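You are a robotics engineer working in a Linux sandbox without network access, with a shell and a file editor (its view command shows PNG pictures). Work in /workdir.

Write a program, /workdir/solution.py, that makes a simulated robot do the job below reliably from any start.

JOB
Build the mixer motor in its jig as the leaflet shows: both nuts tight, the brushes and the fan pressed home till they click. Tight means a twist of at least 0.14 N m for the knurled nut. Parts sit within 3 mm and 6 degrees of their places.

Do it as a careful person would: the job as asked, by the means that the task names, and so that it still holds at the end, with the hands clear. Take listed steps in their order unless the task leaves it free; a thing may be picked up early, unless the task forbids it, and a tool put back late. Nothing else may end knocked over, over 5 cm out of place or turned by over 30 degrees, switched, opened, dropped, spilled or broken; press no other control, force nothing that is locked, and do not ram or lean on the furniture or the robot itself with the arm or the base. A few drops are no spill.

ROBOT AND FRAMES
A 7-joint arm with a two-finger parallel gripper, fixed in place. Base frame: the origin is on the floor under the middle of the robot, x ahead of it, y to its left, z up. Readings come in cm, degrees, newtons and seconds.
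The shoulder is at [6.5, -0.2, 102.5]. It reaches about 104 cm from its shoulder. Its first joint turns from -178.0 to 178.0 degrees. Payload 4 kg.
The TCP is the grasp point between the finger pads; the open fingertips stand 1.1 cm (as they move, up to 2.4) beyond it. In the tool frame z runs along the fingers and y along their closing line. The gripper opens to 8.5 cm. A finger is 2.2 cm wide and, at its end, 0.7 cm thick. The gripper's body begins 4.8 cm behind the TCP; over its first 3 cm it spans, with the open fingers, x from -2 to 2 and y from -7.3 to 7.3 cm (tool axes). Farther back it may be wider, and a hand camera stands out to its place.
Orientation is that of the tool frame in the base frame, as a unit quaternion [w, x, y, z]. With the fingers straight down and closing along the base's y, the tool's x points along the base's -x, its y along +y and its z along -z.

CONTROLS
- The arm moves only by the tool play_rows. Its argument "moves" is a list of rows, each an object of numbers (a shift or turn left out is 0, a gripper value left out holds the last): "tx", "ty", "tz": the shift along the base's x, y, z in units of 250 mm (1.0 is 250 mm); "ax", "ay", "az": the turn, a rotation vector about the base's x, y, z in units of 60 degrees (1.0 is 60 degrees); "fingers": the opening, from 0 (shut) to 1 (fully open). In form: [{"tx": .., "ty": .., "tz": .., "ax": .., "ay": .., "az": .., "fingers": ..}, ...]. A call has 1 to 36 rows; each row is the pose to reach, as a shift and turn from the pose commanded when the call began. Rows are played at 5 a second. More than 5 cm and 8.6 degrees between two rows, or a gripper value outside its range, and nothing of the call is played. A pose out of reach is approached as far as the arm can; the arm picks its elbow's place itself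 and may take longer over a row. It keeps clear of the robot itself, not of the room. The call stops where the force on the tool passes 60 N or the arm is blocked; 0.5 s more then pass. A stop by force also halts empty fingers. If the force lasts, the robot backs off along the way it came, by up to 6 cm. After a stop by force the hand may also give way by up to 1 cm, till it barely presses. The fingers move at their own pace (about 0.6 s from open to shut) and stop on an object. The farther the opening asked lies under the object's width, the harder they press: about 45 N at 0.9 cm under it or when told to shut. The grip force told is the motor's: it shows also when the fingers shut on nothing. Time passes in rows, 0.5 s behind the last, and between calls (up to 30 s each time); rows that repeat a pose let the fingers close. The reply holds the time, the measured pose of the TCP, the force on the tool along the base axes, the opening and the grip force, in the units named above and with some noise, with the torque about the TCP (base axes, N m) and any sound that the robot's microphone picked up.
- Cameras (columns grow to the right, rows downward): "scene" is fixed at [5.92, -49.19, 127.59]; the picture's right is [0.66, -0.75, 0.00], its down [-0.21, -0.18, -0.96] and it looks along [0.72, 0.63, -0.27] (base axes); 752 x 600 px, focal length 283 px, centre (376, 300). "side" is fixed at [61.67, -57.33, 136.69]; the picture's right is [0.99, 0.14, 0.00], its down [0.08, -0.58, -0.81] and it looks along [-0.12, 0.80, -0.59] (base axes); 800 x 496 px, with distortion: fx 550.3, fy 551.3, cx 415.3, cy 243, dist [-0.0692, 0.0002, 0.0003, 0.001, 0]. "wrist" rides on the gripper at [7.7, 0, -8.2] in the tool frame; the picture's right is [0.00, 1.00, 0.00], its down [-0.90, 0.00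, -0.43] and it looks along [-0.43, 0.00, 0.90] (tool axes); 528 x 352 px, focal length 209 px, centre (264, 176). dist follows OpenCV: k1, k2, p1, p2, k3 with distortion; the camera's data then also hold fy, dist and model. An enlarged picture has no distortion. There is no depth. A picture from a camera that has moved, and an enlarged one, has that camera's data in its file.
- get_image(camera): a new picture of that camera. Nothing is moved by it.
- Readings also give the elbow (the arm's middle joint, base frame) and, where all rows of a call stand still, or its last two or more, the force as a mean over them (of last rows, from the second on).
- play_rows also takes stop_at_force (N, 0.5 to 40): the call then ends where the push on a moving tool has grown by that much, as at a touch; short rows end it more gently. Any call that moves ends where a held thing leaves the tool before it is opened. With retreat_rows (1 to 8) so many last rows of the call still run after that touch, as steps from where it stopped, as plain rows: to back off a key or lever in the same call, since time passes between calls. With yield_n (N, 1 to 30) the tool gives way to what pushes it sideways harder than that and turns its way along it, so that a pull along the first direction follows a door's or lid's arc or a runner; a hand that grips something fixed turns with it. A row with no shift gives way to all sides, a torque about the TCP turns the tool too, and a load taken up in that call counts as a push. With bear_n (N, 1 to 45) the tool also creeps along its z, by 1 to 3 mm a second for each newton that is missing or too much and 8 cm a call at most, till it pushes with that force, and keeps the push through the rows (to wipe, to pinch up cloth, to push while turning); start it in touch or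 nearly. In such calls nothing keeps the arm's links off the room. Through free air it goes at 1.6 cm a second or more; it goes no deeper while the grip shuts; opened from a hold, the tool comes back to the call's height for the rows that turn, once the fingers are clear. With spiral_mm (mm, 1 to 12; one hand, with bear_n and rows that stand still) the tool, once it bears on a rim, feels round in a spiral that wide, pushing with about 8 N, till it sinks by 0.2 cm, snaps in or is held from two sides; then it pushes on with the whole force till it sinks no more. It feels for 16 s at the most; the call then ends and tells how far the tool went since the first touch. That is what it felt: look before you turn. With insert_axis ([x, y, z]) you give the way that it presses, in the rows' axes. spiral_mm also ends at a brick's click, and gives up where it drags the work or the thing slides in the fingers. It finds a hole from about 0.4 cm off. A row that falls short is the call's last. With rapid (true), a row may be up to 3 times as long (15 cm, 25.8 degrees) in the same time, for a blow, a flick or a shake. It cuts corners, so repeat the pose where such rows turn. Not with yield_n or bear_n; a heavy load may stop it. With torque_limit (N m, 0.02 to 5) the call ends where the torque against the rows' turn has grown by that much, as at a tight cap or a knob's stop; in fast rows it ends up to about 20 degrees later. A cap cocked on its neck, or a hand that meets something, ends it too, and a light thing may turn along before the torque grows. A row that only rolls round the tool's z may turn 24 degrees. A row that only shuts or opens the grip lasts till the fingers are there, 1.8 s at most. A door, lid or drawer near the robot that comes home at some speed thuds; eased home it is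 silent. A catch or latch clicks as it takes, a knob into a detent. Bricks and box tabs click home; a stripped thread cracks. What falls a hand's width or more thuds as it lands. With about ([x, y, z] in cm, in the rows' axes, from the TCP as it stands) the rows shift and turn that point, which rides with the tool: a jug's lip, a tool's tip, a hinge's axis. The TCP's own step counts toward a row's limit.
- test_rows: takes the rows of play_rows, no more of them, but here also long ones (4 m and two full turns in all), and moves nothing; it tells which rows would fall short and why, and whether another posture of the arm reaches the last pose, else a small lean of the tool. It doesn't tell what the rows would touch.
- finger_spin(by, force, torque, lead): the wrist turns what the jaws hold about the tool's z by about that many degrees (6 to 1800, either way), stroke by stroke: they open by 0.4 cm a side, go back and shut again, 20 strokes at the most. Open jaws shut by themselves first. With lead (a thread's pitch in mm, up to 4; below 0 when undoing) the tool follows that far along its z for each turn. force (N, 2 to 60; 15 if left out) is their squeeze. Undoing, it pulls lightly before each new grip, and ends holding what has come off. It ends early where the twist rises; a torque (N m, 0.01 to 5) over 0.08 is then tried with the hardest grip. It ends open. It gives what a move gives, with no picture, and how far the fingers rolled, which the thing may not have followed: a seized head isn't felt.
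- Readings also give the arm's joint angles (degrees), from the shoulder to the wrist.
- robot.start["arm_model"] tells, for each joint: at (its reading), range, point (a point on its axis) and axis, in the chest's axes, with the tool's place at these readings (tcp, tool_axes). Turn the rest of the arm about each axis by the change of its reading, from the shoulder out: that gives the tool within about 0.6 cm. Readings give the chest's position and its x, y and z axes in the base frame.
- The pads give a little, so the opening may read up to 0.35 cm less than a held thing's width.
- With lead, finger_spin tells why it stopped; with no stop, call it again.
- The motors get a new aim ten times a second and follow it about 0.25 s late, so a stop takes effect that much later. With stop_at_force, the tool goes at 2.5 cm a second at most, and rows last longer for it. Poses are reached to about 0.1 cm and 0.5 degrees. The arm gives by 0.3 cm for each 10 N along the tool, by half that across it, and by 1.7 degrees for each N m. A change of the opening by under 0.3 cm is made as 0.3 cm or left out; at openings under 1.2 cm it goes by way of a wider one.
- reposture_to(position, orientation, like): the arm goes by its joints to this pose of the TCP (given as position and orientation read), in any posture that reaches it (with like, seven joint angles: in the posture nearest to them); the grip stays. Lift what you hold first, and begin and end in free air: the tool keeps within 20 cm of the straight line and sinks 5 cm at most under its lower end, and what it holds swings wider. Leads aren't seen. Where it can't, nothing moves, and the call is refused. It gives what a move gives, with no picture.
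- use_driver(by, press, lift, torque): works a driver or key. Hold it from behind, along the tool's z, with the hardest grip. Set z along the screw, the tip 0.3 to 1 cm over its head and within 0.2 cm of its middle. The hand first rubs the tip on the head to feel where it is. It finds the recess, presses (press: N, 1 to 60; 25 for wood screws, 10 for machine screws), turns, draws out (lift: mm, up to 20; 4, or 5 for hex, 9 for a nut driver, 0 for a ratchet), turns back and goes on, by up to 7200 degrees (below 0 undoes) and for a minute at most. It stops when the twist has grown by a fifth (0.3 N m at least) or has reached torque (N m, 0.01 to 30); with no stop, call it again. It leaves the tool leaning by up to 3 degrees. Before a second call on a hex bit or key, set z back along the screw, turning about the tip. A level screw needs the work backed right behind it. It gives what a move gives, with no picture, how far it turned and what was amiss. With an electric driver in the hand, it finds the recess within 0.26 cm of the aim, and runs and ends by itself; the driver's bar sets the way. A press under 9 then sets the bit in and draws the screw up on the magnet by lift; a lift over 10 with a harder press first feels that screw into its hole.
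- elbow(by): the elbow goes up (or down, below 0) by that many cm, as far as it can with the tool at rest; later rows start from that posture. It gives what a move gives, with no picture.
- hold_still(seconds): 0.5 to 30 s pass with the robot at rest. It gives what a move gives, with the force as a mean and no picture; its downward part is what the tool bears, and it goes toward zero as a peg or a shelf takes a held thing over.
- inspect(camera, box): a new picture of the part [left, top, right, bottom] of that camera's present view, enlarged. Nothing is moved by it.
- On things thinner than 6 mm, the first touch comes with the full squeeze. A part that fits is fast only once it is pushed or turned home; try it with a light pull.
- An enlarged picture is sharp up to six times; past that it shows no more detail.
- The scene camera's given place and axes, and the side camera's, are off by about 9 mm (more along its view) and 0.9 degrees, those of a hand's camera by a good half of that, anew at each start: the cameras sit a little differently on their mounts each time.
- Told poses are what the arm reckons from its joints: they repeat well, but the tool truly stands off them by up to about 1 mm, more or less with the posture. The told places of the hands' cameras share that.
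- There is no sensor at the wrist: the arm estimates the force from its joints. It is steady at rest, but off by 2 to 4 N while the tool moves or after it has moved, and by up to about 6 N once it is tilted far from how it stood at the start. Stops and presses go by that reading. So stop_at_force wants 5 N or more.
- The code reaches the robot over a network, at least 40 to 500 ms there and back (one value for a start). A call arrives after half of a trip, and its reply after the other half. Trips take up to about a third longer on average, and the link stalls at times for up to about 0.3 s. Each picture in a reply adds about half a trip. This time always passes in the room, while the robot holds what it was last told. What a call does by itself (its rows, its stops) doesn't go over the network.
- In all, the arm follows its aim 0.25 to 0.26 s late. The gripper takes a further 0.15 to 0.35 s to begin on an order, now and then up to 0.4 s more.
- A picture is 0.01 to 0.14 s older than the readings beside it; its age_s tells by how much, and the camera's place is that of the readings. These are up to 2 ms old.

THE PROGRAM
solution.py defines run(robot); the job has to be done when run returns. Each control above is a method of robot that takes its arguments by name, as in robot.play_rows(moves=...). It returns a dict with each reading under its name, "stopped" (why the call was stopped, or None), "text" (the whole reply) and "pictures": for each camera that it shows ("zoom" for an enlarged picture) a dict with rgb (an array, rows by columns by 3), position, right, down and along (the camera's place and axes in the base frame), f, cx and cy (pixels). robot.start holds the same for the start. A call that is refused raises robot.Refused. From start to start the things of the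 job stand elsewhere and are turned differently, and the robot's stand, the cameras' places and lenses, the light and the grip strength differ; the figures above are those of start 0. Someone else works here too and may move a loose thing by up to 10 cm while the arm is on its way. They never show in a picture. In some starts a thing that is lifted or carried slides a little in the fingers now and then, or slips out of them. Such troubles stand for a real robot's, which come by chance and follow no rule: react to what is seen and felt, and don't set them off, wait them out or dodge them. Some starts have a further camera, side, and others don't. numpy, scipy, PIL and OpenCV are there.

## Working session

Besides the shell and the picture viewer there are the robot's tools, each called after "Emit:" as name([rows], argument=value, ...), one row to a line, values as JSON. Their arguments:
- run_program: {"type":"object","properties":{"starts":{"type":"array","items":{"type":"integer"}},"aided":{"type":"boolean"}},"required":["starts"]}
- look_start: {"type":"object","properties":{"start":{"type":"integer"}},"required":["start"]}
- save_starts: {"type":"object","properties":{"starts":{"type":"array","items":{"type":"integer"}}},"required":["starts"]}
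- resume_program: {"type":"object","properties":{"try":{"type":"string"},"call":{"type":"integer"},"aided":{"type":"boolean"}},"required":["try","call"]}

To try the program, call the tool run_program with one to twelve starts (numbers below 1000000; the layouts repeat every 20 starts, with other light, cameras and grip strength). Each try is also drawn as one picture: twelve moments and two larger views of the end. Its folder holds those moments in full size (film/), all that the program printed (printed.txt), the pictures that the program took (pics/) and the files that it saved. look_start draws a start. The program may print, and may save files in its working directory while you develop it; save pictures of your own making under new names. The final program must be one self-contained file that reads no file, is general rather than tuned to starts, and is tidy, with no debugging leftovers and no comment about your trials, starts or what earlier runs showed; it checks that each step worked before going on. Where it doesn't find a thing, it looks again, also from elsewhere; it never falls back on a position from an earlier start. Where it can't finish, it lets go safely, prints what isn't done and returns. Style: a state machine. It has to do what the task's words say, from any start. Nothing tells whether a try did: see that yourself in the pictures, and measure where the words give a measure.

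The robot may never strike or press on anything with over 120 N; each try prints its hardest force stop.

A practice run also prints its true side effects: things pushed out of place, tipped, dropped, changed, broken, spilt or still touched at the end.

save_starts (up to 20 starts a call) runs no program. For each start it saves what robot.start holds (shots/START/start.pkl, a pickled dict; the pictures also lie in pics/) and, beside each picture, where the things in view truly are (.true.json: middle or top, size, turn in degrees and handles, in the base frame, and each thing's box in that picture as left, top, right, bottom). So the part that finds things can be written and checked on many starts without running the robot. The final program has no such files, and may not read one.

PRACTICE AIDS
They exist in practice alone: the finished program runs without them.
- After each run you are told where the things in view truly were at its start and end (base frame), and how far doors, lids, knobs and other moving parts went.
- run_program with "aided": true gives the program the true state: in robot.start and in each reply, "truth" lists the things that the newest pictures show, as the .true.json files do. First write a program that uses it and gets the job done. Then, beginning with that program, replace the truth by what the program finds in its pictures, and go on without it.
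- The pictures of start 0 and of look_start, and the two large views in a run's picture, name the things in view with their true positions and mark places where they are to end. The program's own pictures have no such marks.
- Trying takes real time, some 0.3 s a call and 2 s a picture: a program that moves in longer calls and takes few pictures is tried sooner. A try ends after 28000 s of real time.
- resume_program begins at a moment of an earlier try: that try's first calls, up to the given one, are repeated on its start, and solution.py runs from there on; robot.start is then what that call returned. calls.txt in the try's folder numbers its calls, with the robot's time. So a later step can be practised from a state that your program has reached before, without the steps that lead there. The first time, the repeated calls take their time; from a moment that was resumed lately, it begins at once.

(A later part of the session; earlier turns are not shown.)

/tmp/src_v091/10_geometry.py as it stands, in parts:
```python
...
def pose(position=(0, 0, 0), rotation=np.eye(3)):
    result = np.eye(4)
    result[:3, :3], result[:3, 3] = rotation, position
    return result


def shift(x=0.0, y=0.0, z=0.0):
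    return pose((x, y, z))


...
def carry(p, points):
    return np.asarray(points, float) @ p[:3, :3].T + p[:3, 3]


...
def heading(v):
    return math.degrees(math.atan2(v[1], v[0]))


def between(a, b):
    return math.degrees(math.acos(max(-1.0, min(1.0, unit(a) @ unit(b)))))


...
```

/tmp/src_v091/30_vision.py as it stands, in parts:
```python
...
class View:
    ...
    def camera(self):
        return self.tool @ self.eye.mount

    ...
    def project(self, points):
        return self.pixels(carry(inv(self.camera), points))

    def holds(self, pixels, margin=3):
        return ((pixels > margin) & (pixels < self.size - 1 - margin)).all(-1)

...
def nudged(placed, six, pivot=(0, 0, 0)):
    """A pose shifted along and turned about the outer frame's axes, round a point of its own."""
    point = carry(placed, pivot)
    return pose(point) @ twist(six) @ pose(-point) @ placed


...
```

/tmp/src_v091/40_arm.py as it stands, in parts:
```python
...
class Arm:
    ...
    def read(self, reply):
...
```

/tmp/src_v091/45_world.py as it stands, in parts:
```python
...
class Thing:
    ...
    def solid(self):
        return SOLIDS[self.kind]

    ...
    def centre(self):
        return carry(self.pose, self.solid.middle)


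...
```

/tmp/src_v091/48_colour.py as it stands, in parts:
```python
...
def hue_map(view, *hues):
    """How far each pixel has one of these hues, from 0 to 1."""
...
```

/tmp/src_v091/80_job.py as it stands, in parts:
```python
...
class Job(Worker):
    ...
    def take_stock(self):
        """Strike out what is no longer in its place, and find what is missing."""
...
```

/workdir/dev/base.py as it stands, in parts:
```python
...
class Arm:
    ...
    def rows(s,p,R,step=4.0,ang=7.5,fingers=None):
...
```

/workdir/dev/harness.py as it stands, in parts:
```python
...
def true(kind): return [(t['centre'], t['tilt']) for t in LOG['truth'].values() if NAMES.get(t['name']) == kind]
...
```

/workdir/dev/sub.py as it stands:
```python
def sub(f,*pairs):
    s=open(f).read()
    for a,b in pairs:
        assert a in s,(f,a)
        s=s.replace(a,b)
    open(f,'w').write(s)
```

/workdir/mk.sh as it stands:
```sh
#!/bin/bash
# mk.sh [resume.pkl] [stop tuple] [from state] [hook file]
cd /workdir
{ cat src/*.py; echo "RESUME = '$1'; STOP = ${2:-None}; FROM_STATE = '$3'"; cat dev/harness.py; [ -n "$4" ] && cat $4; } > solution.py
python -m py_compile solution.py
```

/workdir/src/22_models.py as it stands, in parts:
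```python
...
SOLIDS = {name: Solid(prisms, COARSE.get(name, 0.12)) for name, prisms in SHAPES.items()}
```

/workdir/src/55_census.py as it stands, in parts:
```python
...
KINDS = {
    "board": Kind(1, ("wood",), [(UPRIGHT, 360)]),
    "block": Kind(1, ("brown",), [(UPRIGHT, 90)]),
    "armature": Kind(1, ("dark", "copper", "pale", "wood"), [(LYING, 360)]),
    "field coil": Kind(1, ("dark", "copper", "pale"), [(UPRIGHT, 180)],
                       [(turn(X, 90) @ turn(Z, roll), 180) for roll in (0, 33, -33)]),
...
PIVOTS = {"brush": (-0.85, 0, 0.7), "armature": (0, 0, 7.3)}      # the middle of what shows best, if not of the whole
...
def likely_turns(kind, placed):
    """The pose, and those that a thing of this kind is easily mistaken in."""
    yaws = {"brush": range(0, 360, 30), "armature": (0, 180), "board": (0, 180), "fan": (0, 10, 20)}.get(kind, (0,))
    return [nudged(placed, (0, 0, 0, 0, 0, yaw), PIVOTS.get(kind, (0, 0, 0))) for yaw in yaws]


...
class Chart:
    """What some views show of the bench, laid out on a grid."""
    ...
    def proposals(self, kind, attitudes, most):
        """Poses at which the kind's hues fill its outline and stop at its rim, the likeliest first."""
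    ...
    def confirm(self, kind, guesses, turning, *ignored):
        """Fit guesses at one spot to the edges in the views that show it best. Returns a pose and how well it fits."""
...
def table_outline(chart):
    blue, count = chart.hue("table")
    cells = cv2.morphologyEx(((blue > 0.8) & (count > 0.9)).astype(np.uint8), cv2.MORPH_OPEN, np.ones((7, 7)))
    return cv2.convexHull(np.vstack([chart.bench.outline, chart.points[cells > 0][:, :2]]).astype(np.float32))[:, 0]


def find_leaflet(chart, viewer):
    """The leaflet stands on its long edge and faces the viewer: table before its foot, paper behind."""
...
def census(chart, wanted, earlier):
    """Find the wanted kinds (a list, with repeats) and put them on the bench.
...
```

```bash
cd /workdir; cat /tmp/t25.py; cat /tmp/t23.py; ls runs | tail -30; ls runs/092_start403 | head -50; ls dev
```

```text
exec(open('/workdir/dev/replica.py').read())
class R: calls=0; start={}
LOG['robot']=R(); RESUME='077_start403/x'; VERBOSE=True
job,state,_=U(open('runs/092_start403/s0250_1_take_stock.pkl','rb')).load()
print([(t.kind, t.centre.round(1).tolist()) for t in job.bench.things])
ims=[]
for P0 in ((37.5,59.9,73.8),(73.9,62.4,73.4)):
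    vs=sorted(job.first_chart.views,key=lambda v: between(v.camera[:3,3]-P0,Z)-90*v.holds(v.project(np.array([P0])),40)[0])[:2]
    for v in vs:
        im=v.rgb.copy()
        for t in job.bench.things:
            for u,w in v.project(carry(t.pose,v.visible(t.solid,t.pose)[:,:3])): cv2.circle(im,(int(u),int(w)),0,(0,255,0),-1)
        ims.append(im)
cv2.imwrite('/tmp/m1.png',np.vstack([np.hstack(ims[:2]),np.hstack(ims[2:])])[...,::-1])
exec(open('/workdir/dev/replica.py').read())
r = Replica('091_start417'); job = r.begin(58, 81); bench = job.bench
print([(t.kind, t.centre.round(1).tolist()) for t in bench.things])
lb = bench.all('lower bracket')[0]; lb.pose = job.frame; lb.fitted = True; job.done.append(lb)
bench.things.remove(min(bench.all('bearing'), key=lambda t: t.centre[0]))
VERBOSE = True
for lo, hi, close in ((199, 253, (255, 257)), (318, 371, (373, 375))):
    job.views = [v for v in r.views(lo, hi) if hue_map(v, 'table').mean() > 0.02]; t = time.time(); job.take_stock(); print('stock %.0fs' % (time.time() - t))
    thing = bench.things[-1]
    t = time.time(); placed, share, flat = fit_closely(bench, thing, r.views(*close))
    print('fit', carry(placed, thing.solid.middle), placed[:3, 2], round(share, 2), flat, '%.0fs' % (time.time() - t))
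    thing.pose, thing.flat, thing.examined = placed, flat, True; job.part = thing
    t = time.time(); th, grasp, staging = job.next_move()
    print('move', th.kind, grasp.pitch, grasp.hold[:3, 3], staging, job.arm.polar(th.pose @ grasp.hold), 'pinch', carry(inv(grasp.hold), (0, 0, 0.35)), 'tip', tip_reach(2.2), 'drop', -hand_lowest(grasp.hold, 3.0), '%.0fs' % (time.time() - t))
    bench.things.remove(thing)
076_start406
076_start407
076_start408
076_start409
077_start403
077_start405
078_start405
079_start403
080_start405
081_start403
082_start405
083_start403
084_start403
085_start403
086_start403
087_start403
088_start403
089_start405
090_start403
091_start410
091_start411
091_start412
091_start413
091_start414
091_start415
091_start416
091_start417
091_start418
091_start419
092_start403
calls.txt
chart.pkl
film
film.png
log.txt
n0165_inhand.jpg
n0168_inhand.jpg
n0172_inhand.jpg
n0179_located.jpg
n0182_pre-grasp.jpg
n0188_inhand.jpg
n0257_located.jpg
n0260_pre-grasp.jpg
n0268_located.jpg
n0270_pre-grasp.jpg
n0279_located.jpg
n0281_pre-grasp.jpg
n0289_located.jpg
n0291_pre-grasp.jpg
n0299_located.jpg
n0301_pre-grasp.jpg
pics
printed.txt
s0193_1_survey.pkl
s0250_1_choose.pkl
s0250_1_take_stock.pkl
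s0257_1_pick.pkl
s0257_1_plan.pkl
s0260_1_choose.pkl
s0260_1_recover.pkl
s0268_1_pick.pkl
s0268_1_plan.pkl
s0270_1_choose.pkl
s0270_1_recover.pkl
s0279_1_pick.pkl
s0279_1_plan.pkl
s0281_1_choose.pkl
s0281_1_recover.pkl
s0289_1_pick.pkl
s0289_1_plan.pkl
s0291_1_choose.pkl
s0291_1_recover.pkl
s0299_1_pick.pkl
s0299_1_plan.pkl
s0301_1_leave.pkl
solution.py
base.py
close.py
e1.py
final.py
h_data.py
h_drop.py
h_drop2.py
h_map.py
h_measure.py
h_probe.py
h_rep.py
h_roll.py
h_t.py
harness.py
mont.py
par.sh
pic.py
replica.py
sub.py
t_bear.py
t_bear2.py
t_census.py
t_close.py
t_dbg.py
t_hand.py
t_jig.py
t_novel.py
t_plan.py
t_swap.py
tools.py
```

```bash
cd /workdir; ./mk.sh; cat dev/t_census.py; cat dev/par.sh; ls runs/*/chart.pkl | wc -l; ls runs/*/*_0_take_stock.pkl | awk -F/ '{print $2}' | sort -u | tr '\n' ' '; cat dev/harness.py | head -120; df -h . | tail -1
```

```text
exec(open('/workdir/dev/tools.py').read())
import os,time
V=int(os.environ.get('V',0))
for p in sys.argv[1:]:
    if not os.path.exists(p+'/data.pkl'): continue
    d=load_data(p); views=d['survey']; d['eye'].table=table_colour([v.rgb for v in views]); t0=time.time()
    def near(th,kind=True):
        T=[t for t in d['things'] if t.kind==th.kind or not kind]
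        return min(T,key=lambda t:np.linalg.norm(t.centre-th.centre)) if T else th
    def err(th,kind=True): return np.linalg.norm(near(th,kind).centre-th.centre)
    rows=[]; last={}
    def note(what,*a,found=(),kinds=(),**k):
        last.update(k)
        for kind in kinds:
            F=[f for f in found if f[1].kind==kind]; good={}
            for s,t in F:
                if err(t)<1.2: good.setdefault(id(near(t)),s)
            bad=[s for s,t in F if err(t,False)>=1.2]
            rows.append(f"{kind[:3]} {'/'.join(f'{g*100:.0f}' for g in good.values()) or '-'}|{100*max(bad or [0]):.0f}")
    bench=Bench(d['jig'][2,3]); jig=Thing('jig',d['jig']); bench.things=[jig]
    chart=Chart(bench,views,jig.centre,62)
    bench.outline=table_outline(chart); leaf=find_leaflet(Chart(bench,views,jig.centre,70,0.8),d['shoulder']); bench.things+=leaf
    new=leaf+census(chart,[k for k,v in KINDS.items() for _ in range(v.count)])
    miss=[t.kind for t in d['things'] if not any(n.kind==t.kind and np.linalg.norm(n.centre-t.centre)<(1.2 if t.kind!='leaflet' else 2.5) for n in new)]
    print(p[-2:],f'{time.time()-t0:.0f}s',' '.join(rows),'MISS',miss,flush=True)
    rows=[]; t0=time.time()
    for kind,at,zs in d['close']:
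        c=carry(at,SOLIDS[kind].middle); T=[t for t in new if t.kind==kind and np.linalg.norm(t.centre-c)<4]
        if not T: continue
        th=min(T,key=lambda t:np.linalg.norm(t.centre-c)); vs=[d['mk'](z) for z in zs]
        th.pose,share,flat=fit_closely(bench,th,vs); tr=near(th); tilt=between(th.pose[:3,2],Z)+(90 if kind=='brush' else 0)
        dt=abs(tilt-tr.tilt); dt=min(dt,abs(180-tilt-tr.tilt)) if kind in('sleeve','brush') else dt
        odd=err(th)>0.3 or dt>2.5 or not flat or share<0.42
        rows.append(f"{kind[:3]}{100*share:.0f}"+(f"(e{err(th):.1f} t{tilt:.0f}/{tr.tilt} off{last['off']:.2f} {'flat' if flat else 'ODD'})" if odd else ''))
        if odd: cv2.imwrite(f'/tmp/odd_{p[-2:]}_{kind[:4]}{c[0]:.0f}.png',cv2.resize(np.hstack([overlay(v,[(th.solid,th.pose)],others=bench.screens(th.centre,th)) for v in vs]),None,fx=.5,fy=.5,interpolation=cv2.INTER_AREA)[...,::-1])
    print(p[-2:],f'   {time.time()-t0:.0f}s',' '.join(rows),flush=True)
#!/bin/bash
# par.sh script args... : split args over two processes
s=$1; shift; export OMP_NUM_THREADS=1 OPENBLAS_NUM_THREADS=1
printf '%s\n' "$@" | xargs -P 2 -n $(( ($# + 1) / 2 )) python $s | sort -s -k1,1
80
042_start30 042_start31 042_start32 042_start33 042_start34 042_start35 042_start41 042_start42 045_start30 045_start33 045_start34 045_start35 045_start42 045_start43 045_start44 045_start45 045_start46 045_start47 045_start48 045_start49 046_start35 050_start36 050_start37 050_start38 050_start39 050_start40 050_start54 050_start55 050_start62 050_start63 050_start64 050_start68 050_start69 052_start101 052_start102 052_start104 052_start105 052_start106 052_start107 052_start110 052_start111 052_start112 052_start113 052_start114 052_start118 054_start200 054_start201 054_start202 054_start203 054_start204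 054_start205 054_start206 054_start207 054_start208 054_start209 054_start215 054_start216 055_start220 055_start221 055_start223 055_start228 055_start231 055_start236 057_start240 057_start243 057_start248 057_start251 058_start248 059_start240 059_start243 059_start248 059_start251 060_start302 060_start305 060_start307 060_start311 060_start312 060_start313 060_start314 060_start315 060_start316 060_start317 060_start318 060_start319 061_start322 061_start325 061_start331 061_start332 061_start333 061_start335 061_start336 061_start337 061_start338 061_start339 071_start340 071_start341 071_start343 071_start344 072_start360 072_start362 072_start365 072_start366 072_start367 072_start368 072_start369 072_start370 072_start374 072_start377 073_start205 073_start307 073_start314 073_start332 073_start335 073_start338 073_start360 073_start365 077_start403 077_start405 

# ======== development harness
import pickle, sys, types, time, traceback, os
LOG = {'n': 0, 'file': None, 'robot': None, 'truth': {}}
def fmt(v):
    if isinstance(v, (np.ndarray, list, tuple)) and len(v) and not isinstance(v[0], str): return np.array2string(np.asarray(v, float), precision=2, suppress_small=True).replace('\n', '')
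    return f'{v:.2f}' if isinstance(v, float) else str(v)
def log(*a):
    with open('log.txt', 'a') as f: print(f"[{LOG['robot'].calls}]", *a, file=f)
def note(what, thing=None, placed=None, share=None, views=(), show=None, when=True, **kw):
    s = what
    if not when: return
    if what == 'stock': return stock(kw['job'], [t for t in kw['job'].bench.things if t.kind in KINDS and not hasattr(t, 'logged')])
    if thing is not None:
        s += f' {thing.kind} share {share:.2f} at {fmt(carry(placed, thing.solid.middle))} moved {fmt(carry(placed, thing.solid.middle) - thing.centre)} rot {fmt(rotvec(placed @ inv(thing.pose)))}'
        show = (views, [(thing.solid, placed)])
        if what in ('verified', 'located', 'traced') and 'truth' in LOG['robot'].start:
            LOG['robot'].hold_still(seconds=0.5)
            T = [t for t in LOG['truth'].values() if NAMES.get(t['name']) == thing.kind]
            if T: t = min(T, key=lambda t: math.dist(t['centre'], carry(placed, thing.solid.middle))); s += f" TRUE {t['centre']} tilt {t['tilt']}"
    elif share is not None: kw['share'] = share
    if show:
        ims = []
        for v in show[0]:
            im = np.ascontiguousarray(v.rgb.copy())
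            for solid, at in show[1]:
                job = LOG['job']
                others = job.bench.screens(at[:3, 3], thing) if job.bench else []
                others = [(a, b) for a, b in others if not (a.prisms is solid.prisms and apart(b, at) < 1)]
                e = v.visible(solid, at, others)
                for u, w in v.project(carry(at, e[:, :3])): cv2.circle(im, (int(u * 16), int(w * 16)), 12, (0, 255, 0), -1, cv2.LINE_AA, 4)
            ims.append(im)
        name = f"n{LOG['robot'].calls:04d}_{what.replace(' ', '')}.jpg"
        cv2.imwrite(name, np.hstack(ims)[..., ::-1], [cv2.IMWRITE_JPEG_QUALITY, 85])
    if what == 'push' and LOG.get('watch'):
        LOG['truth'].clear(); LOG['robot'].hold_still(seconds=0.5); kw['T'] = str([true(k) for k in LOG['watch']])
    if what in ('census', 'free fit'): return
    log(s, ' '.join(f'{k}={fmt(v)}' for k, v in kw.items()))
class Counting:
    def __init__(self, robot, calls=0): self._r, self.calls, self.start, self.Refused = robot, calls, robot.start, robot.Refused
    def __getattr__(self, name):
        f = getattr(self._r, name)
        def call(**kw):
            r = f(**kw); self.calls += 1
            if r.get('stopped') and 'stop_at_force' not in kw: log('STOP', name, r['stopped'])
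            if 'heard' in r['text']: log('HEARD', heard(r['text']))
            if 'joint angles' in r and (abs(r['joint angles'][4]) > 150 or abs(r['joint angles'][2]) > 95): log('JOINTS', r['joint angles'])
            if r.get('stopped') and 'stop_at_force' in kw and 'changed by as much' not in r['stopped']: log('STOP', r['stopped'])
            olds = list(LOG['truth'])
            for t in r.get('truth', []) or []:
                old = [k for k in olds if k[0] == t['name']]; job = LOG.get('job')
                if len(old) < sum(u['name'] == t['name'] for u in r['truth']) or len(old) < (KINDS[NAMES[t['name']]].count if NAMES.get(t['name']) in KINDS else 1): old = []
                if job and job.bench and old and min(math.dist(k[1], t['centre']) for k in old) > 0.6 and not (job.held and job.held.kind == NAMES.get(t['name'])) and math.dist(t['centre'][:2], job.jig.centre[:2]) > 6:
                    log('MOVED', t['name'], t['centre'], t['tilt'], 'from', min((k[1] for k in old), key=lambda c: math.dist(c, t['centre'])), 'tcp', r.get('position'))
                for k in [k for k in LOG['truth'] if k[0] == t['name'] and math.dist(k[1], t['centre']) < 1]: del LOG['truth'][k]
                LOG['truth'][t['name'], tuple(t['centre'])] = t
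            return r
        return call
def heard(text): return [l for l in text.split('\n') if any(k in l for k in ('sound', 'click', 'thud', 'heard'))]
def stock(job, new):
    T = truth_census(job)
    for a in new: a.logged = True
    def err(a): return min([np.linalg.norm(a.centre - t.centre) for t in T if t.kind == a.kind] or [99])
    log('stock', ' '.join(f'{a.kind[:4]}{err(a):.1f}' for a in new), 'missing', job.missing())
def surveyed(job): job.arm.read(job.arm.robot.hold_still(seconds=0.5))
NAMES = {"lower bracket": "lower bracket", "sealed bearing": "bearing", "mixer armature": "armature", "air baffle": "air baffle", "field coil": "field coil", "upper bracket": "upper bracket", "spacer sleeve": "sleeve", "knurled nut": "nut", "carbon brush": "brush", "cooling fan": "fan", "drilled block": "block", "parts board": "board", "leaflet": "leaflet"}
def from_truth(t):
    kind = NAMES.get(t['name'])
    if not kind: return None
    R = turn(Z, t['yaw']); c = np.array(t['centre'], float)
    if kind == 'leaflet': return Thing(kind, pose(np.r_[c[:2], 72] - R @ Y * 9.65, R @ turn(X, 62.5)))
    if kind == 'brush': R = turn(Z, t['yaw'] + 90)
    elif t['tilt'] > 5: R = R @ turn(X, t['tilt'])
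    return Thing(kind, pose(c - R @ SOLIDS[kind].middle, R))
def truth_census(job): return [x for x in map(from_truth, LOG['truth'].values()) if x]
if 'census' not in globals(): census = truth_census
def load_chart(U, d):
    c = Chart.__new__(Chart); c.views, o = U(open(d + '/chart.pkl', 'rb')).load(); c.open = [p.astype(np.float32) for p in o]; c.ground = [hue_map(v, 'table', 'wood') for v in c.views]
    return c
class P(pickle.Pickler):
    def persistent_id(self, o):
        if isinstance(o, Counting): return 'robot'
        if isinstance(o, Chart):
            if not os.path.exists('chart.pkl'):
                with open('chart.pkl', 'wb') as f: P(f).dump((o.views, [p.astype(np.float16) for p in o.open]))
            return 'chart'
        if isinstance(o, type) and o.__name__ in globals() and globals()[o.__name__] is o and o.__module__ == Thing.__module__: return 'class ' + o.__name__
        if isinstance(o, Solid) : return 'solid ' + [k for k, v in SOLIDS.items() if v.prisms is o.prisms][0]
class U(pickle.Unpickler):
    def persistent_load(self, i):
        if i == 'chart': return load_chart(U, '/workdir/runs/' + os.path.dirname(RESUME.split()[0]))
        return LOG['robot'] if i == 'robot' else globals()[i[6:]] if i.startswith('class') else SOLIDS[i[6:]]
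View.__getstate__ = lambda self: {**self.__dict__, 'blurred': {}, 'fields': {}}
def run(robot):
    LOG['robot'] = r = Counting(robot)
    if RESUME:
        global STOP
        job, state, r.calls = min((U(open('/workdir/runs/' + f, 'rb')).load() for f in RESUME.split()), key=lambda s: math.dist(s[0].arm.tool[:3, 3], robot.start['position']))
        if isinstance(STOP, int): STOP = (len(job.done) + STOP, 'choose')
        state = FROM_STATE or state
        for k, v in dict(reason=None, entering=False, fast=True, mends=0, unsure=False, shares=[0.4], origin=None, first_chart=None).items(): job.__dict__.setdefault(k, v)
        job.arm.__dict__.setdefault('gripping', job.held is not None)
        for t in (job.bench.things if job.bench else []): t.__dict__.setdefault('misses', 0); t.__dict__.setdefault('cornered', False); t.__dict__.setdefault('rolled', False); t.__dict__.setdefault('carbon', math.inf)
    else: job, state = Job(r), 'survey'
    LOG['job'] = job; t0 = time.time()
    try:
        if 'hook' in globals(): state = hook(job, state)
        while state:
            log('==', state, STEPS[min(len(job.done), 13)].title, f't={time.time() - t0:.0f}')
            with open(f's{r.calls:04d}_{len(job.done)}_{state}.pkl', 'wb') as f: P(f).dump((job, state, r.calls))
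            if STOP and ((len(job.done), state) == STOP or (len(job.done), state) in STOP): break
            state = job.advance(state) if hasattr(job, 'advance') else getattr(job, state)()
    except Exception:
        log(traceback.format_exc()[-900:])
    print('done', len(job.done), state, job.reason)
def side(job, point, name, half=3.0, cam='side'):
    p = pickle.load(open(f'/workdir/shots/{START}/start.pkl', 'rb'))['pictures'][cam]
    q = carry(inv(camera_pose(p)), point); u, v = q[:2] / q[2] * p['f'] + (p['cx'], p['cy']); h = max(half * p['f'] / q[2], 40)
    z = LOG['robot'].inspect(camera=cam, box=[int(u - 1.6 * h), int(v - h), int(u + 1.6 * h), int(v + h)])['pictures']['zoom']
/dev/vda        252G   32G   50G  39% /
```

```bash
cd /workdir; grep -h -E "TROUBLE|census" runs/076_start403/log.txt runs/077_start403/log.txt 2>/dev/null | cut -c1-260 | head -40; ls runs/076_start403 | head; cat runs/076_start403/printed.txt; cat src/60_grasp.py
```

```text
calls.txt
film
film.png
pics
printed.txt
solution.py
Not done: lower bearing, air baffle, field coil, armature, sleeve, sleeve, upper bracket, upper bearing, nut, nut, brush, brush, fan. Stopped because the lower bearing does not go in.


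# ---------------------------------------------------------------- the steps, and grasps that suit them

# A grip pinches a line that runs along the part's z, from z0 to z1. `yaws` are the headings of the
# hand camera in the part's frame and `pitches` the fingers' angles to that line (None: any). The pads
# keep above `floor` (None: the grip only serves to shift the part), and come on `slack` wider than the
# part. An `endwise` grip closes along the part's z.
Grip = namedtuple("Grip", "at z0 z1 floor width yaws cost pitches slack endwise", defaults=[None, 1.2, False])
ACROSS = (0, 180)
ALONG = (90, 270)
ASLANT = tuple(a + b for a in ACROSS for b in (-45, -30, -15, 15, 30, 45))
GRIPS = {
    "lower bracket": [Grip(at, 13.6, 16.5, 13.4, 0.58, yaws, cost)
                      for at in STUDS for yaws, cost in ((ALONG, 0), (None, 0.6))]
                     + [Grip(at, 5.6, 8.0, None, 0.58, ALONG + ACROSS, 0.3) for at in STUDS],
    "bearing": [Grip((0, 0), 0.15, 0.7, 0.19, 2.2, None, 0)],
    "air baffle": [Grip((0, 0), 0.8, 1.7, 0.8, 6.1, ACROSS, 0), Grip((0, 0), 0.8, 1.7, 0.8, 6.1, ASLANT, 0.8)],
    "field coil": [Grip((0, 0), 3.8, 6.3, 3.5, 5.5, ACROSS, 0), Grip((0, 0), 3.8, 6.3, 3.5, 5.7, ASLANT, 1.5),
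                   Grip((0, 0), 6.5, 7.2, None, 5.0, ALONG, 2, (-90, -80, 80, 90))],
    "armature": [Grip((0, 0), 11.5, 13.5, 10.9, 2.38, None, 0), Grip((0, 0), 6, 9, 3, 3.57, None, 3),
                 Grip((0, 0), 6.5, 9, None, 3.57, None, 0),
                 Grip((0, 0), 0.2, 1.8, None, 0.78, None, 6), Grip((0, 0), 14.7, 16.2, None, 0.78, None, 6)],
    "sleeve": [Grip((0, 0), 2.2, 4.2, 1.2, 1.2, None, 0), Grip((0, 0), 2.09, 2.1, None, 4.2, None, 4, (0,), 1.2, True)],
    "upper bracket": [Grip((0, 0), 1.2, 3.1, 1.0, 6.4, ACROSS, 0)]
                     + [Grip((0, y), 1.2, 3.1, 0.8, 2.2, ALONG, 3) for y in (2.5, -2.5)],
    "nut": [Grip((0, 0), 0.7, 1.6, 0.8, 1.9, None, 0), Grip((0, 0), 0.79, 0.8, None, 1.6, None, 4, (0,), 1.2, True)],
    "brush": [Grip((-1.35, 0), 0, 1.4, 0.2, 1.4, (0,), 0), Grip((-0.85, 0), 0, 1.4, None, 1.4, ACROSS, 0),
              Grip((-0.85, 0), 0.9, 1.4, None, 1.4, ACROSS, 3, (0, -10, 10)),
              Grip((0, 0), 0.3, 1.1, None, 3.4, ALONG, 2, (0, -20, 20, -60, 60))],
    "fan": [Grip((0, 0), 0, 1.2, 0.1, 5.0, None, 0)],
}

# A step brings a part to one of its `homes` in the motor's frame, going along `way` for `lead` cm from
# where it first meets the motor; the last `tight` cm take force. It may be let go `drops` short of home.
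# `pitch` is the range of angles between the fingers and the part's axis, with the best in the middle.
# It is aimed from `hover` cm off, by the `guide`: how far round the entry to look, and at which parts.
Step = namedtuple("Step", "title kind homes way lead tight drops pitch hover guide")
BY_STUD, BY_STUDS, BY_SHAFT = (3.4, ("lower bracket",)), (7.0, ("lower bracket",)), (3.4, ("armature",))


def turned(home, step):
    return [home @ spin(Z, angle) for angle in range(0, 360, step)]


STEPS = [
    Step("lower bracket", "lower bracket", turned(shift(), 180), -Z,
         lead=0.8, tight=0, drops=(0,), pitch=(-15, 0, 35), hover=1.2, guide=(10.0, ("jig",))),
    Step("lower bearing", "bearing", turned(shift(z=1.7), 15), -Z,
         lead=0.4, tight=0.4, drops=(0.27, 0.4), pitch=(30, 35, 50), hover=1.2, guide=(6.0, ("lower bracket",))),
    Step("air baffle", "air baffle", turned(shift(z=3.6), 180), -Z,
         lead=11.7, tight=0, drops=(2.0, 2.3, 2.6, 3.0), pitch=(-10, 0, 20), hover=2.0, guide=BY_STUDS),
    Step("field coil", "field coil", turned(shift(z=4.28), 180), -Z,
         lead=11.4, tight=0, drops=(0,), pitch=(-10, 0, 20), hover=2.0, guide=BY_STUDS),
    Step("armature", "armature", turned(shift(z=0.8), 15), -Z,
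         lead=10.7, tight=0, drops=(0,), pitch=(-10, 0, 60), hover=1.0, guide=(7.0, None)),
    *[Step("sleeve", "sleeve", turned(shift(x, 0, 10.45), 15), -Z,
           lead=6.25, tight=0, drops=(0, 0.5), pitch=(-10, 0, 50), hover=2.0, guide=BY_STUD) for x, _ in STUDS],
    Step("upper bracket", "upper bracket", turned(shift(z=12.15), 180), -Z,
         lead=3.85, tight=0, drops=(0,), pitch=(-10, 0, 20), hover=2.5, guide=BY_STUDS),
    Step("upper bearing", "bearing", turned(shift(z=15.5), 15), -Z,
         lead=3.0, tight=2.8, drops=(0.27, 0.4), pitch=(0, 0, 0), hover=2.5, guide=BY_SHAFT),
    *[Step("nut", "nut", turned(shift(x, 0, 15.22), 15), -Z,
           lead=1.45, tight=0.6, drops=(0.3,), pitch=(0, 0, 0), hover=2.5, guide=BY_STUD) for x, _ in STUDS],
    *[Step("brush", "brush", [shift(0, 3.2 * side, 12.3) @ spin(Z, -90 * side)], -side * Y,
           lead=1.7, tight=0.8, drops=(0.8,), pitch=(0, 0, 0), hover=2.5, guide=(5.0, ("upper bracket",)))
      for side in (1, -1)],
    Step("fan", "fan", turned(shift(z=17.0), 30), -Z,
         lead=1.5, tight=1.2, drops=(0,), pitch=(0, 0, 0), hover=5.0, guide=BY_SHAFT),
]
Grasp = namedtuple("Grasp", "hold grip pitch")      # `hold` is the tool's pose in the part's frame
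Placing = namedtuple("Placing", "cost home drop")


def pad_corners(width):
    tip = tip_reach(width)
    return np.array([(x, 0, z) for x in (-1.1, 1.1) for z in (tip, tip - 3.8)])


def grasps(thing, arm, table, pitches, fitting):
    """Grasps from above that keep off the table, for fitting the thing or for shifting it, each with its cost."""
    up = thing.pose[2, :3]
    outward = thing.pose[:3, :3].T @ (thing.centre - arm.shoulder) * (1, 1, 0)
    level = heading(up if np.hypot(*up[:2]) > 0.15 else outward)
    grips = [grip for grip in GRIPS[thing.kind] if grip.floor is not None or not fitting]
    narrow = [grip._replace(slack=0.6, cost=grip.cost + 1.5) for grip in grips if thing.cornered and not fitting]
    for grip in grips + narrow:
        tip, corners = tip_reach(grip.width), pad_corners(grip.width)
        line = np.c_[np.tile(grip.at, (12, 1)), np.linspace(grip.z0, grip.z1, 12)]
        for yaw in grip.yaws or level + np.arange(0, 360, 15):
            for pitch in grip.pitches or pitches:
                rotation = turn(Z, yaw) @ turn(Y, -pitch) @ turn(X, 90 * grip.endwise) @ tool_down(0)
                if rotation[:, 2] @ up > -0.45 or abs(rotation[:, 1] @ up) > (0.45 if fitting else 0.72):
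                    continue
                for aside in (0,) if pitch == 0 and up[2] > 0.9 else (0, -0.4, 0.4, -0.7, 0.7, -0.88, 0.88):
                    hold = pose(line.mean(0) - rotation @ (aside, 0, tip - 1.4), rotation)
                    lowest = min(hand_lowest(thing.pose @ hold, opening) for opening in (grip.width, open_wide(grip)))
                    clearance = 0.17 if between(rotation[:, 2], -up) < 15 else 0.09
                    back = (table + clearance - lowest) / -(rotation[:, 2] @ up)
                    if fitting and rotation[2, 2] < -0.2:
                        back = max(back, (grip.floor - carry(hold, corners)[:, 2].min()) / -rotation[2, 2])
                    hold = hold @ shift(z=-max(back, 0))
                    local = carry(inv(hold), line)
                    inside = (np.abs(local[:, 0]) < 1.02) & (local[:, 2] < tip - 0.03)
                    if inside.mean() > min(0.4, 0.6 / (grip.z1 - grip.z0)):
                        cost = grip.cost + 1.5 * (1 - inside.mean()) + 0.2 * abs(local[inside, 0].mean())
                        yield cost + 2 * abs(rotation[:, 1] @ up), Grasp(hold, grip, pitch)


def tightness(gap, least=0.15):
    return math.inf if gap < least else 0.25 * max(0.0, 1 / gap - 1)


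def open_wide(grip):
    return min(FULL_OPEN, grip.width + grip.slack)


def pick_cost(thing, grasp, room):
    opening, tool = open_wide(grasp.grip), thing.pose @ grasp.hold
    if hand_gap(grasp.hold, opening, thing.solid.skin, 0.3) < 0.2 or room.hand_gap(tool, grasp.grip.width, 0.3) < 0.05:
        return math.inf
    return tightness(min(room.hand_gap(tool @ shift(z=-back), opening, 1.0) for back in (0, 2, 4.5)), 0.1)


def best_placing(arm, room, step, frame, hold, width):
    """The cheapest way to bring a part, held so, to one of the step's homes."""
    way, best = frame[:3, :3] @ step.way, Placing(math.inf, None, 0)
    homes = [home @ spin(Z, -heading(hold[:, 1])) for home in step.homes] if step.kind in ROUND else step.homes
    costs = [max(strain(arm, pose(-way * back) @ frame @ home @ hold) for back in (0, step.lead + step.hover))
             for home in homes]
    for cost, index in sorted(zip(costs, range(len(costs)))):
        for drop in step.drops:
            total = cost + 0.5 * (drop - step.drops[0])
            if total < best.cost:
                tool = frame @ homes[index] @ hold
                gap = min(room.hand_gap(pose(-way * back) @ tool, width + 0.8, 1.0)
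                          for back in np.linspace(drop + 0.12, max(step.lead, 3), 3))
                best = min(best, Placing(total + tightness(gap, 0.08), homes[index], drop), key=lambda p: p.cost)
    return best


def best_grasp(arm, room, thing, candidates, place_cost):
    """The cheapest of these grasps, counting the pick and what follows it."""
    ranked = []
    for cost, grasp in candidates:
        tool = thing.pose @ grasp.hold
        cost += max(strain(arm, tool), strain(arm, shift(z=4) @ tool), strain(arm, tool @ shift(z=-4.5)))
        cost += sum(1.5 for tried in thing.tried
                    if apart(tried, tool) < 1.5 and np.trace(tried[:3, :3].T @ tool[:3, :3]) > 2.9)
        if cost < math.inf:
            ranked.append((cost, grasp))
    best_cost, best = math.inf, None
    for cost, grasp in sorted(ranked, key=lambda pair: pair[0]):
        if cost < best_cost:
            cost += pick_cost(thing, grasp, room)
        if cost < best_cost:
            cost += place_cost(grasp)
        if cost < best_cost:
            best_cost, best = cost, grasp
    return best_cost, best


def grasp_for_step(arm, room, thing, step, frame):
    least, best, most = step.pitch
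    known = {}

    def place_cost(grasp):
        hold = grasp.hold
        if step.kind in ROUND:
            hold = spin(Z, -heading(hold[:, 1])) @ hold
        key = (np.round(hold, 2) + 0.0).tobytes()
        if key not in known:
            known[key] = best_placing(arm, room, step, frame, hold, grasp.grip.width).cost
        return known[key]

    candidates = grasps(thing, arm, room.bench.support(thing.centre), range(least, most + 1, 5), True)
    candidates = [(cost + abs(grasp.pitch - best) / 25, grasp) for cost, grasp in candidates]
    return best_grasp(arm, room, thing, candidates, place_cost)
```

```bash
cd /workdir; ls shots | tr '\n' ' '; ls shots/3 shots/3/pics; ls runs/077_start403/*_0_take_stock.pkl; cat > /tmp/t26.py <<'E'
exec(open('/workdir/dev/replica.py').read())
class R: calls=0; start={}
LOG['robot']=R()
def truth(start):
    seen={}
    for f in glob.glob(f'/workdir/shots/{start%20}/pics/*.true.json'):
        d=json.load(open(f)); d=d if isinstance(d,list) else d.get('things',d)
        for t in d: seen[t['name'],tuple(t['centre'])]=t
    return [x for x in map(from_truth,seen.values()) if x]
def load(run):
    global RESUME
    RESUME=run+'/x'
    job,state,_=U(open(sorted(glob.glob(f'/workdir/runs/{run}/*_0_take_stock.pkl'))[0],'rb')).load()
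    return job
if __name__=='__main__' and len(sys.argv)==1:
    job=load('077_start403'); T=truth(403); bench=job.bench
    print([(t.kind,t.centre.round(1).tolist()) for t in T])
    t0=time.time(); bench.things+=find_leaflet(Chart(bench, job.views, job.jig.centre, 70, 0.8), job.arm.shoulder)
    print('leaflet',bench.things[-1].pose[:3,3],heading(bench.things[-1].pose[:,0]),[(t.pose[:3,3],heading(t.pose[:,0])) for t in T if t.kind=='leaflet'],time.time()-t0)
    chart=Chart(bench, job.views, job.jig.centre, 62); bench.outline=table_outline(chart)
    census(chart,['board','block'],None); print(time.time()-t0)
    for hue,g,p in chart.proposals('armature',KINDS['armature'].rests,8):
        pl,e=chart.confirm('armature',likely_turns('armature',g),True)
        print(round(hue,2),carry(g,SOLIDS['armature'].middle),round(heading(g[:,2])),'->',carry(pl,SOLIDS['armature'].middle),round(heading(pl[:,2])),round(e,2))
    a=[t for t in T if t.kind=='armature'][0]
    pl,e=chart.confirm('armature',likely_turns('armature',a.pose),True); print('true',a.centre,heading(a.pose[:,2]),carry(pl,a.solid.middle),round(heading(pl[:,2])),e,time.time()-t0)
    v=sorted(job.views,key=lambda v: between(v.camera[:3,3]-a.centre,Z)-90*v.holds(v.project(np.array([a.centre])),40)[0])[0]
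    ims=[v.rgb]+[np.dstack([hue_map(v,h)*255]*3).astype(np.uint8) for h in ('dark','copper','pale','wood','table')]
    cv2.imwrite('/tmp/m1.png',cv2.resize(np.vstack([np.hstack(ims[:3]),np.hstack(ims[3:])]),None,fx=.7,fy=.7,interpolation=cv2.INTER_AREA)[...,::-1])
E
python /tmp/t26.py
```

```text
0 1 10 11 12 13 14 15 16 17 18 19 2 3 335 337 4 5 6 7 8 9 shots/3:
pics
start.pkl

shots/3/pics:
000_scene.json
000_scene.png
000_scene.true.json
000_side.json
000_side.png
000_side.true.json
000_wrist.json
000_wrist.png
000_wrist.true.json
runs/077_start403/s0080_0_take_stock.pkl
[('lower bracket', [20.1, 60.5, 80.3]), ('bearing', [46.5, 38.8, 73.7]), ('armature', [37.5, 59.9, 73.8]), ('air baffle', [5.9, 68.6, 72.8]), ('field coil', [43.4, 67.3, 75.6]), ('upper bracket', [42.4, 52.0, 73.7]), ('bearing', [50.8, 34.5, 73.7]), ('sleeve', [19.5, 50.3, 74.1]), ('sleeve', [33.4, 36.5, 74.1]), ('nut', [24.2, 49.5, 72.8]), ('brush', [59.4, 37.2, 72.7]), ('nut', [62.6, 46.0, 72.8]), ('brush', [66.2, 43.6, 72.7]), ('fan', [56.3, 18.0, 72.8]), ('block', [18.2, 74.8, 73.2]), ('board', [48.3, 32.1, 73.0])]
leaflet [50.74 67.4  72.  ] -45.000000000000014 [] 0.8101041316986084
6.5901758670806885
0.81 [71.54 59.   73.77] -132 -> [73.9  62.4  73.36] 51 0.14
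0.73 [36.74 59.8  73.77] 163 -> [35.6  60.42 73.36] 166 0.14
0.6 [19.94 60.2  73.77] -148 -> [23.39 61.22 73.36] 32 0.09
0.6 [33.14 46.6  73.77] 141 -> [34.88 45.36 73.56] -41 0.03
0.6 [41.54 48.2  73.77] -121 -> [42.72 50.04 74.18] 59 0.06
0.56 [43.14 31.4  73.77] -56 -> [40.37 34.17 73.77] 124 0.08
0.54 [53.54 32.2  73.77] 125 -> [56.34 29.45 74.18] -55 0.12
0.54 [54.34 27.   73.77] 38 -> [54.89 26.91 73.36] 41 0.06
true [37.5 59.9 73.8] -14.999999999999998 [37.5 59.9 73.6] -15 0.3333241914263964 14.651563167572021
```

View /tmp/m1.png

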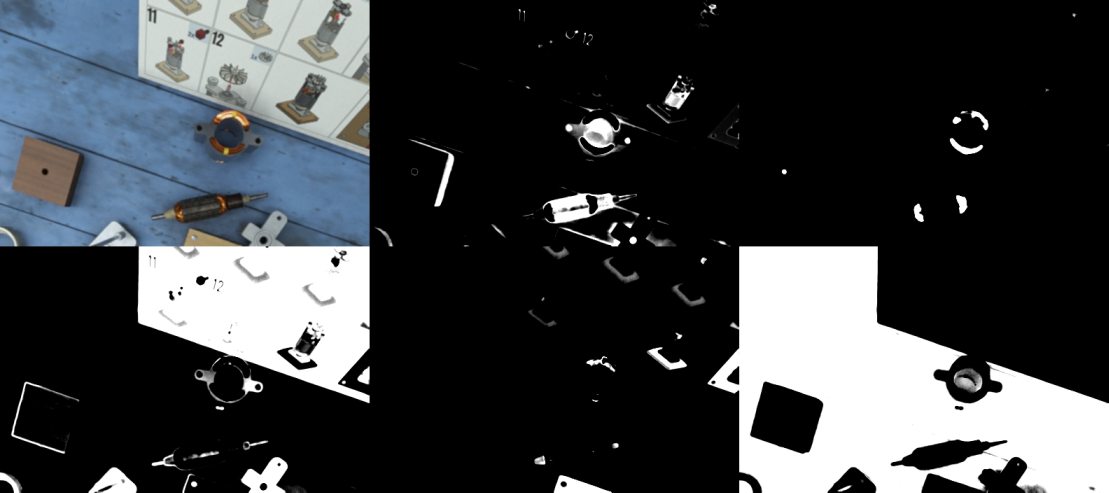

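```bash
cd /workdir; sed -n 1,207p src/30_vision.py | grep -n "def search" -A48; grep -n "def sweep" -B22 -A25 src/30_vision.py
```

```text
179:def search(solid, guess, views, reach, grain, yaws=(0,), depth=0.0, others=(), floor=-math.inf):
180-    """The best pose above the floor among shifts of the guess and turns about the vertical, and its score."""
181-    offsets, spare = lattice(reach, grain, depth), carry(guess, solid.skin)[:, 2].min() - floor
182-    guess = shift(z=max(-spare, 0)) @ guess
183-    offsets, best = offsets[offsets[:, 2] >= -max(spare, 0)], (guess, -1.0)
184-    for yaw in yaws:
185-        placed = pose(guess[:3, 3], turn(Z, yaw) @ guess[:3, :3])
186-        scores = sweep(solid, placed, offsets, views, grain, others)
187-        if scores.max() > best[1]:
188-            best = (pose(offsets[scores.argmax()]) @ placed, float(scores.max()))
189-    return best
190-
191-
192-def nudged(placed, six, pivot=(0, 0, 0)):
193-    """A pose shifted along and turned about the outer frame's axes, round a point of its own."""
194-    point = carry(placed, pivot)
195-    return pose(point) @ twist(six) @ pose(-point) @ placed
196-
197-
198-def farthest(solid, a, b):
199-    """How far any point of a solid moves from one pose to the other."""
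200-    return float(np.linalg.norm(carry(a, solid.skin) - carry(b, solid.skin), axis=1).max())
201-
202-
203-def refine(solid, guess, views, sigma, reach, others=()):
204-    def placing(x):
205-        return nudged(guess, x, solid.middle)
206-    x, share = align([(view, solid, placing, others) for view in views], sigma, reach)
207-    return placing(x), share
129-                traces.append((Trace(view, edges, inv(view.camera) @ placing(x), 2.5 * spread), placing))
130-        if not traces:
131-            return x, 0.0
132-        frames = [inv(trace.view.camera) for trace, _ in traces]
133-        for _ in range(6):
134-            rows, gaps, weights = [], [], []
135-            for (trace, placing), frame in zip(traces, frames):
136-                place = trace.place(frame @ placing(x))
137-                gap, weight = trace.match(place, spread)
138-                rows.append(np.stack([trace.place(frame @ placing(x + d)) - place
139-                                      for d in np.eye(len(x)) * 1e-3], 1) / (1e-3 * trace.scale))
140-                gaps.append(gap)
141-                weights.append(weight)
142-            rows, gaps, weights = np.vstack(rows), np.concatenate(gaps), np.concatenate(weights)
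143-            trust = weights / (3 * spread) ** 2
144-            normal = rows.T @ (rows * trust[:, None]) + np.diag(sigma ** -2)
145-            x = x + np.linalg.solve(normal, rows.T @ (gaps * trust) - x / sigma ** 2)
146-        if spread <= finest:
147-            return x, float(weights.mean())
148-        spread = max(finest, spread * 0.55)
149-
150-
151:def sweep(solid, placed, offsets, views, grain, others=(), most=160):
152-    """How well the solid's contour lies on edges when it is moved by each of the offsets."""
153-    total, count = np.zeros(len(offsets)), 0.0
154-    for view in views:
155-        edges = view.visible(solid, placed, others)
156-        if len(edges) < 12:
157-            continue
158-        weight = len(edges)
159-        edges = edges[np.linspace(0, len(edges) - 1, min(most, len(edges))).astype(int)]
160-        frame = inv(view.camera)
161-        local = carry(frame @ placed, edges[:, :3])
162-        along = view.pixels(local + 0.01 * edges[:, 3:6] @ (frame @ placed)[:3, :3].T) - view.pixels(local)
163-        angle = 2 * np.arctan2(along[:, 1], along[:, 0])
164-        field, shrink = view.edge_field(0.7 * grain * view.f / np.median(local[:, 2]))
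165-        moved = local.astype(np.float32) + (offsets @ frame[:3, :3].T).astype(np.float32)[:, None]
166-        grid = ((view.pixels(moved) + 0.5) / shrink - 0.5).astype(np.float32)
167-        found = cv2.remap(field, grid[..., 0], grid[..., 1], cv2.INTER_LINEAR)
168-        total -= weight * (found[..., 0] @ np.cos(angle) + found[..., 1] @ np.sin(angle)) / len(edges)
169-        count += weight
170-    return total / max(count, 1)
171-
172-
173-def lattice(reach, grain, depth=0.0):
174-    across = np.arange(-round(reach / grain), round(reach / grain) + 1) * grain
175-    up = np.arange(-round(depth / grain), round(depth / grain) + 1) * grain
176-    return np.stack(np.meshgrid(across, across, up), -1).reshape(-1, 3)
```

```bash
cd /workdir; python - <<'E'
exec(open('dev/sub.py').read())
sub('src/55_census.py',
('''    return [nudged(placed, (0, 0, 0, 0, 0, yaw), PIVOTS.get(kind, (0, 0, 0))) for yaw in yaws]
''','''    return [nudged(placed, (0, 0, 0, 0, 0, yaw), PIVOTS.get(kind, (0, 0, 0))) @ shift(z=along)
            for yaw in yaws for along in ((0, -1.8, 1.8) if kind == "armature" else (0,))]
'''))
E
./mk.sh; cat > /tmp/t27.py <<'E'
import sys; args=sys.argv[1:]
exec(open('/tmp/t26.py').read())
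for run in args:
    st=int(run.split('start')[1]); T=truth(st); rows=[]
    def err(th,kind=True): return min([np.linalg.norm(t.centre-th.centre) for t in T if t.kind==th.kind or not kind] or [0])
    def note(what,*a,found=(),kinds=(),**k):
        for kind in kinds:
            F=[f for f in found if f[1].kind==kind]; good={}
            for s,t in F:
                if err(t)<1.2: good.setdefault(tuple(min([u for u in T if u.kind==kind] or [t],key=lambda u:np.linalg.norm(u.centre-t.centre)).centre),s)
            bad=[s for s,t in F if err(t,False)>=1.2]
            g=list(good.values())[:KINDS[kind].count]
            if len(g)<KINDS[kind].count or min(g)-max(bad or [0])<0.15 or min(g)<0.48: rows.append(f"{kind[:3]} {'/'.join(f'{x*100:.0f}' for x in g) or '-'}|{100*max(bad or [0]):.0f}")
    try:
        job=load(run); t0=time.time(); job.first_chart=None; job.take_stock()
    except Exception as e: print(run,repr(e)); continue
    miss=[t.kind for t in T if not any(n.kind==t.kind and np.linalg.norm(n.centre-t.centre)<(1.2 if t.kind!='leaflet' else 2.5) for n in job.bench.things)]
    print(f'L{st%20:02d}',run,f'{time.time()-t0:.0f}s',' '.join(rows),'MISS' if miss else '',miss or '',flush=True)
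E
ls runs/0[5-7]*/*_0_take_stock.pkl | awk -F/ '{print $2}' | sort -ru | awk -F start '{k=$2%20; if (c[k]++<2 && !s[$2]++) print}' > /tmp/list40; wc -l /tmp/list40; (bash dev/par.sh /tmp/t27.py $(cat /tmp/list40) > /tmp/c40.txt 2>&1 &) ; python dev/mont.py /tmp/m1.png 2 0.6 runs/092_start403/n0257_located.jpg runs/092_start403/n0260_pre-grasp.jpg; tail -30 runs/092_start403/log.txt | cut -c1-200
```

```text
36 /tmp/list40
[268] == plan lower bearing t=175
[268] grasp kind=bearing staging=True pitch=-70 hold=[-1.19 -0.36  0.13] polar=[63.03 66.82 75.84  0.7  -3.15 12.56]
[268] == pick lower bearing t=182
[270] pre-grasp bearing share 0.20 at [36.15 58.86 74.72] moved [ 0.   -0.12  0.  ] rot [-0.02  0.   -0.02] 
[270] TROUBLE in pick: the bearing is no longer there 
[270] == recover lower bearing t=190
[270] == choose lower bearing t=190
[279] located bearing share 0.43 at [36.2  58.98 74.64] moved [ 0.05 -0.01 -0.08] rot [-1.01  1.53 -0.23] flat=False
[279] == plan lower bearing t=213
[279] grasp kind=bearing staging=True pitch=-50 hold=[-1.38 -0.08  0.43] polar=[ 62.65  66.69  75.93  16.54 -19.29   5.65]
[279] == pick lower bearing t=220
[281] pre-grasp bearing share 0.33 at [36.13 59.01 74.64] moved [-0.07  0.04  0.  ] rot [-0.06  0.02  0.07] 
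[281] TROUBLE in pick: the bearing is no longer there 
[281] == recover lower bearing t=229
[281] == choose lower bearing t=229
[289] located bearing share 0.44 at [37.33 58.66 74.61] moved [ 1.13 -0.31 -0.03] rot [-0.33  0.09  0.02] flat=False
[289] == plan lower bearing t=252
[289] grasp kind=bearing staging=True pitch=-70 hold=[-1.24 -0.07  0.13] polar=[61.75 67.18 75.67 14.18  1.35  9.06]
[289] == pick lower bearing t=261
[291] pre-grasp bearing share 0.25 at [37.38 58.6  74.61] moved [ 0.05 -0.06  0.  ] rot [0.   0.   0.02] 
[291] TROUBLE in pick: the bearing is no longer there 
[291] == recover lower bearing t=270
[291] == choose lower bearing t=270
[299] located bearing share 0.44 at [36.19 58.97 74.66] moved [-1.14  0.3   0.05] rot [-0.91 -7.11  2.35] flat=False
[299] == plan lower bearing t=291
[299] grasp kind=bearing staging=True pitch=-80 hold=[-1.05 -0.51 -0.08] polar=[ 63.28  66.93  75.61 -15.99   3.73  16.12]
[299] == pick lower bearing t=297
[301] pre-grasp bearing share 0.19 at [36.28 58.96 74.66] moved [ 0.09 -0.    0.  ] rot [-0.    0.   -0.01] 
[301] TROUBLE in pick: the bearing is no longer there 
[301] == leave lower bearing t=304
```

```bash
cd /workdir; grep -c "is no longer there" runs/*/log.txt | grep -v ":0" | tr '\n' ' '; echo; grep -c "no place from which" runs/*/log.txt | grep -v ":0"; sleep 420; cat /tmp/c40.txt
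```

```text
runs/042_start31/log.txt:1 runs/042_start32/log.txt:1 runs/042_start42/log.txt:1 runs/045_start30/log.txt:1 runs/045_start43/log.txt:2 runs/045_start46/log.txt:1 runs/045_start49/log.txt:1 runs/048_start44/log.txt:1 runs/050_start54/log.txt:1 runs/050_start64/log.txt:1 runs/052_start102/log.txt:1 runs/054_start203/log.txt:1 runs/054_start207/log.txt:1 runs/054_start215/log.txt:1 runs/054_start216/log.txt:1 runs/055_start221/log.txt:1 runs/055_start228/log.txt:1 runs/057_start248/log.txt:1 runs/059_start243/log.txt:2 runs/059_start248/log.txt:1 runs/060_start307/log.txt:1 runs/061_start332/log.txt:1 runs/061_start338/log.txt:1 runs/072_start360/log.txt:1 runs/072_start370/log.txt:1 runs/073_start335/log.txt:13 runs/073_start338/log.txt:1 runs/073_start360/log.txt:1 runs/092_start403/log.txt:5 
```

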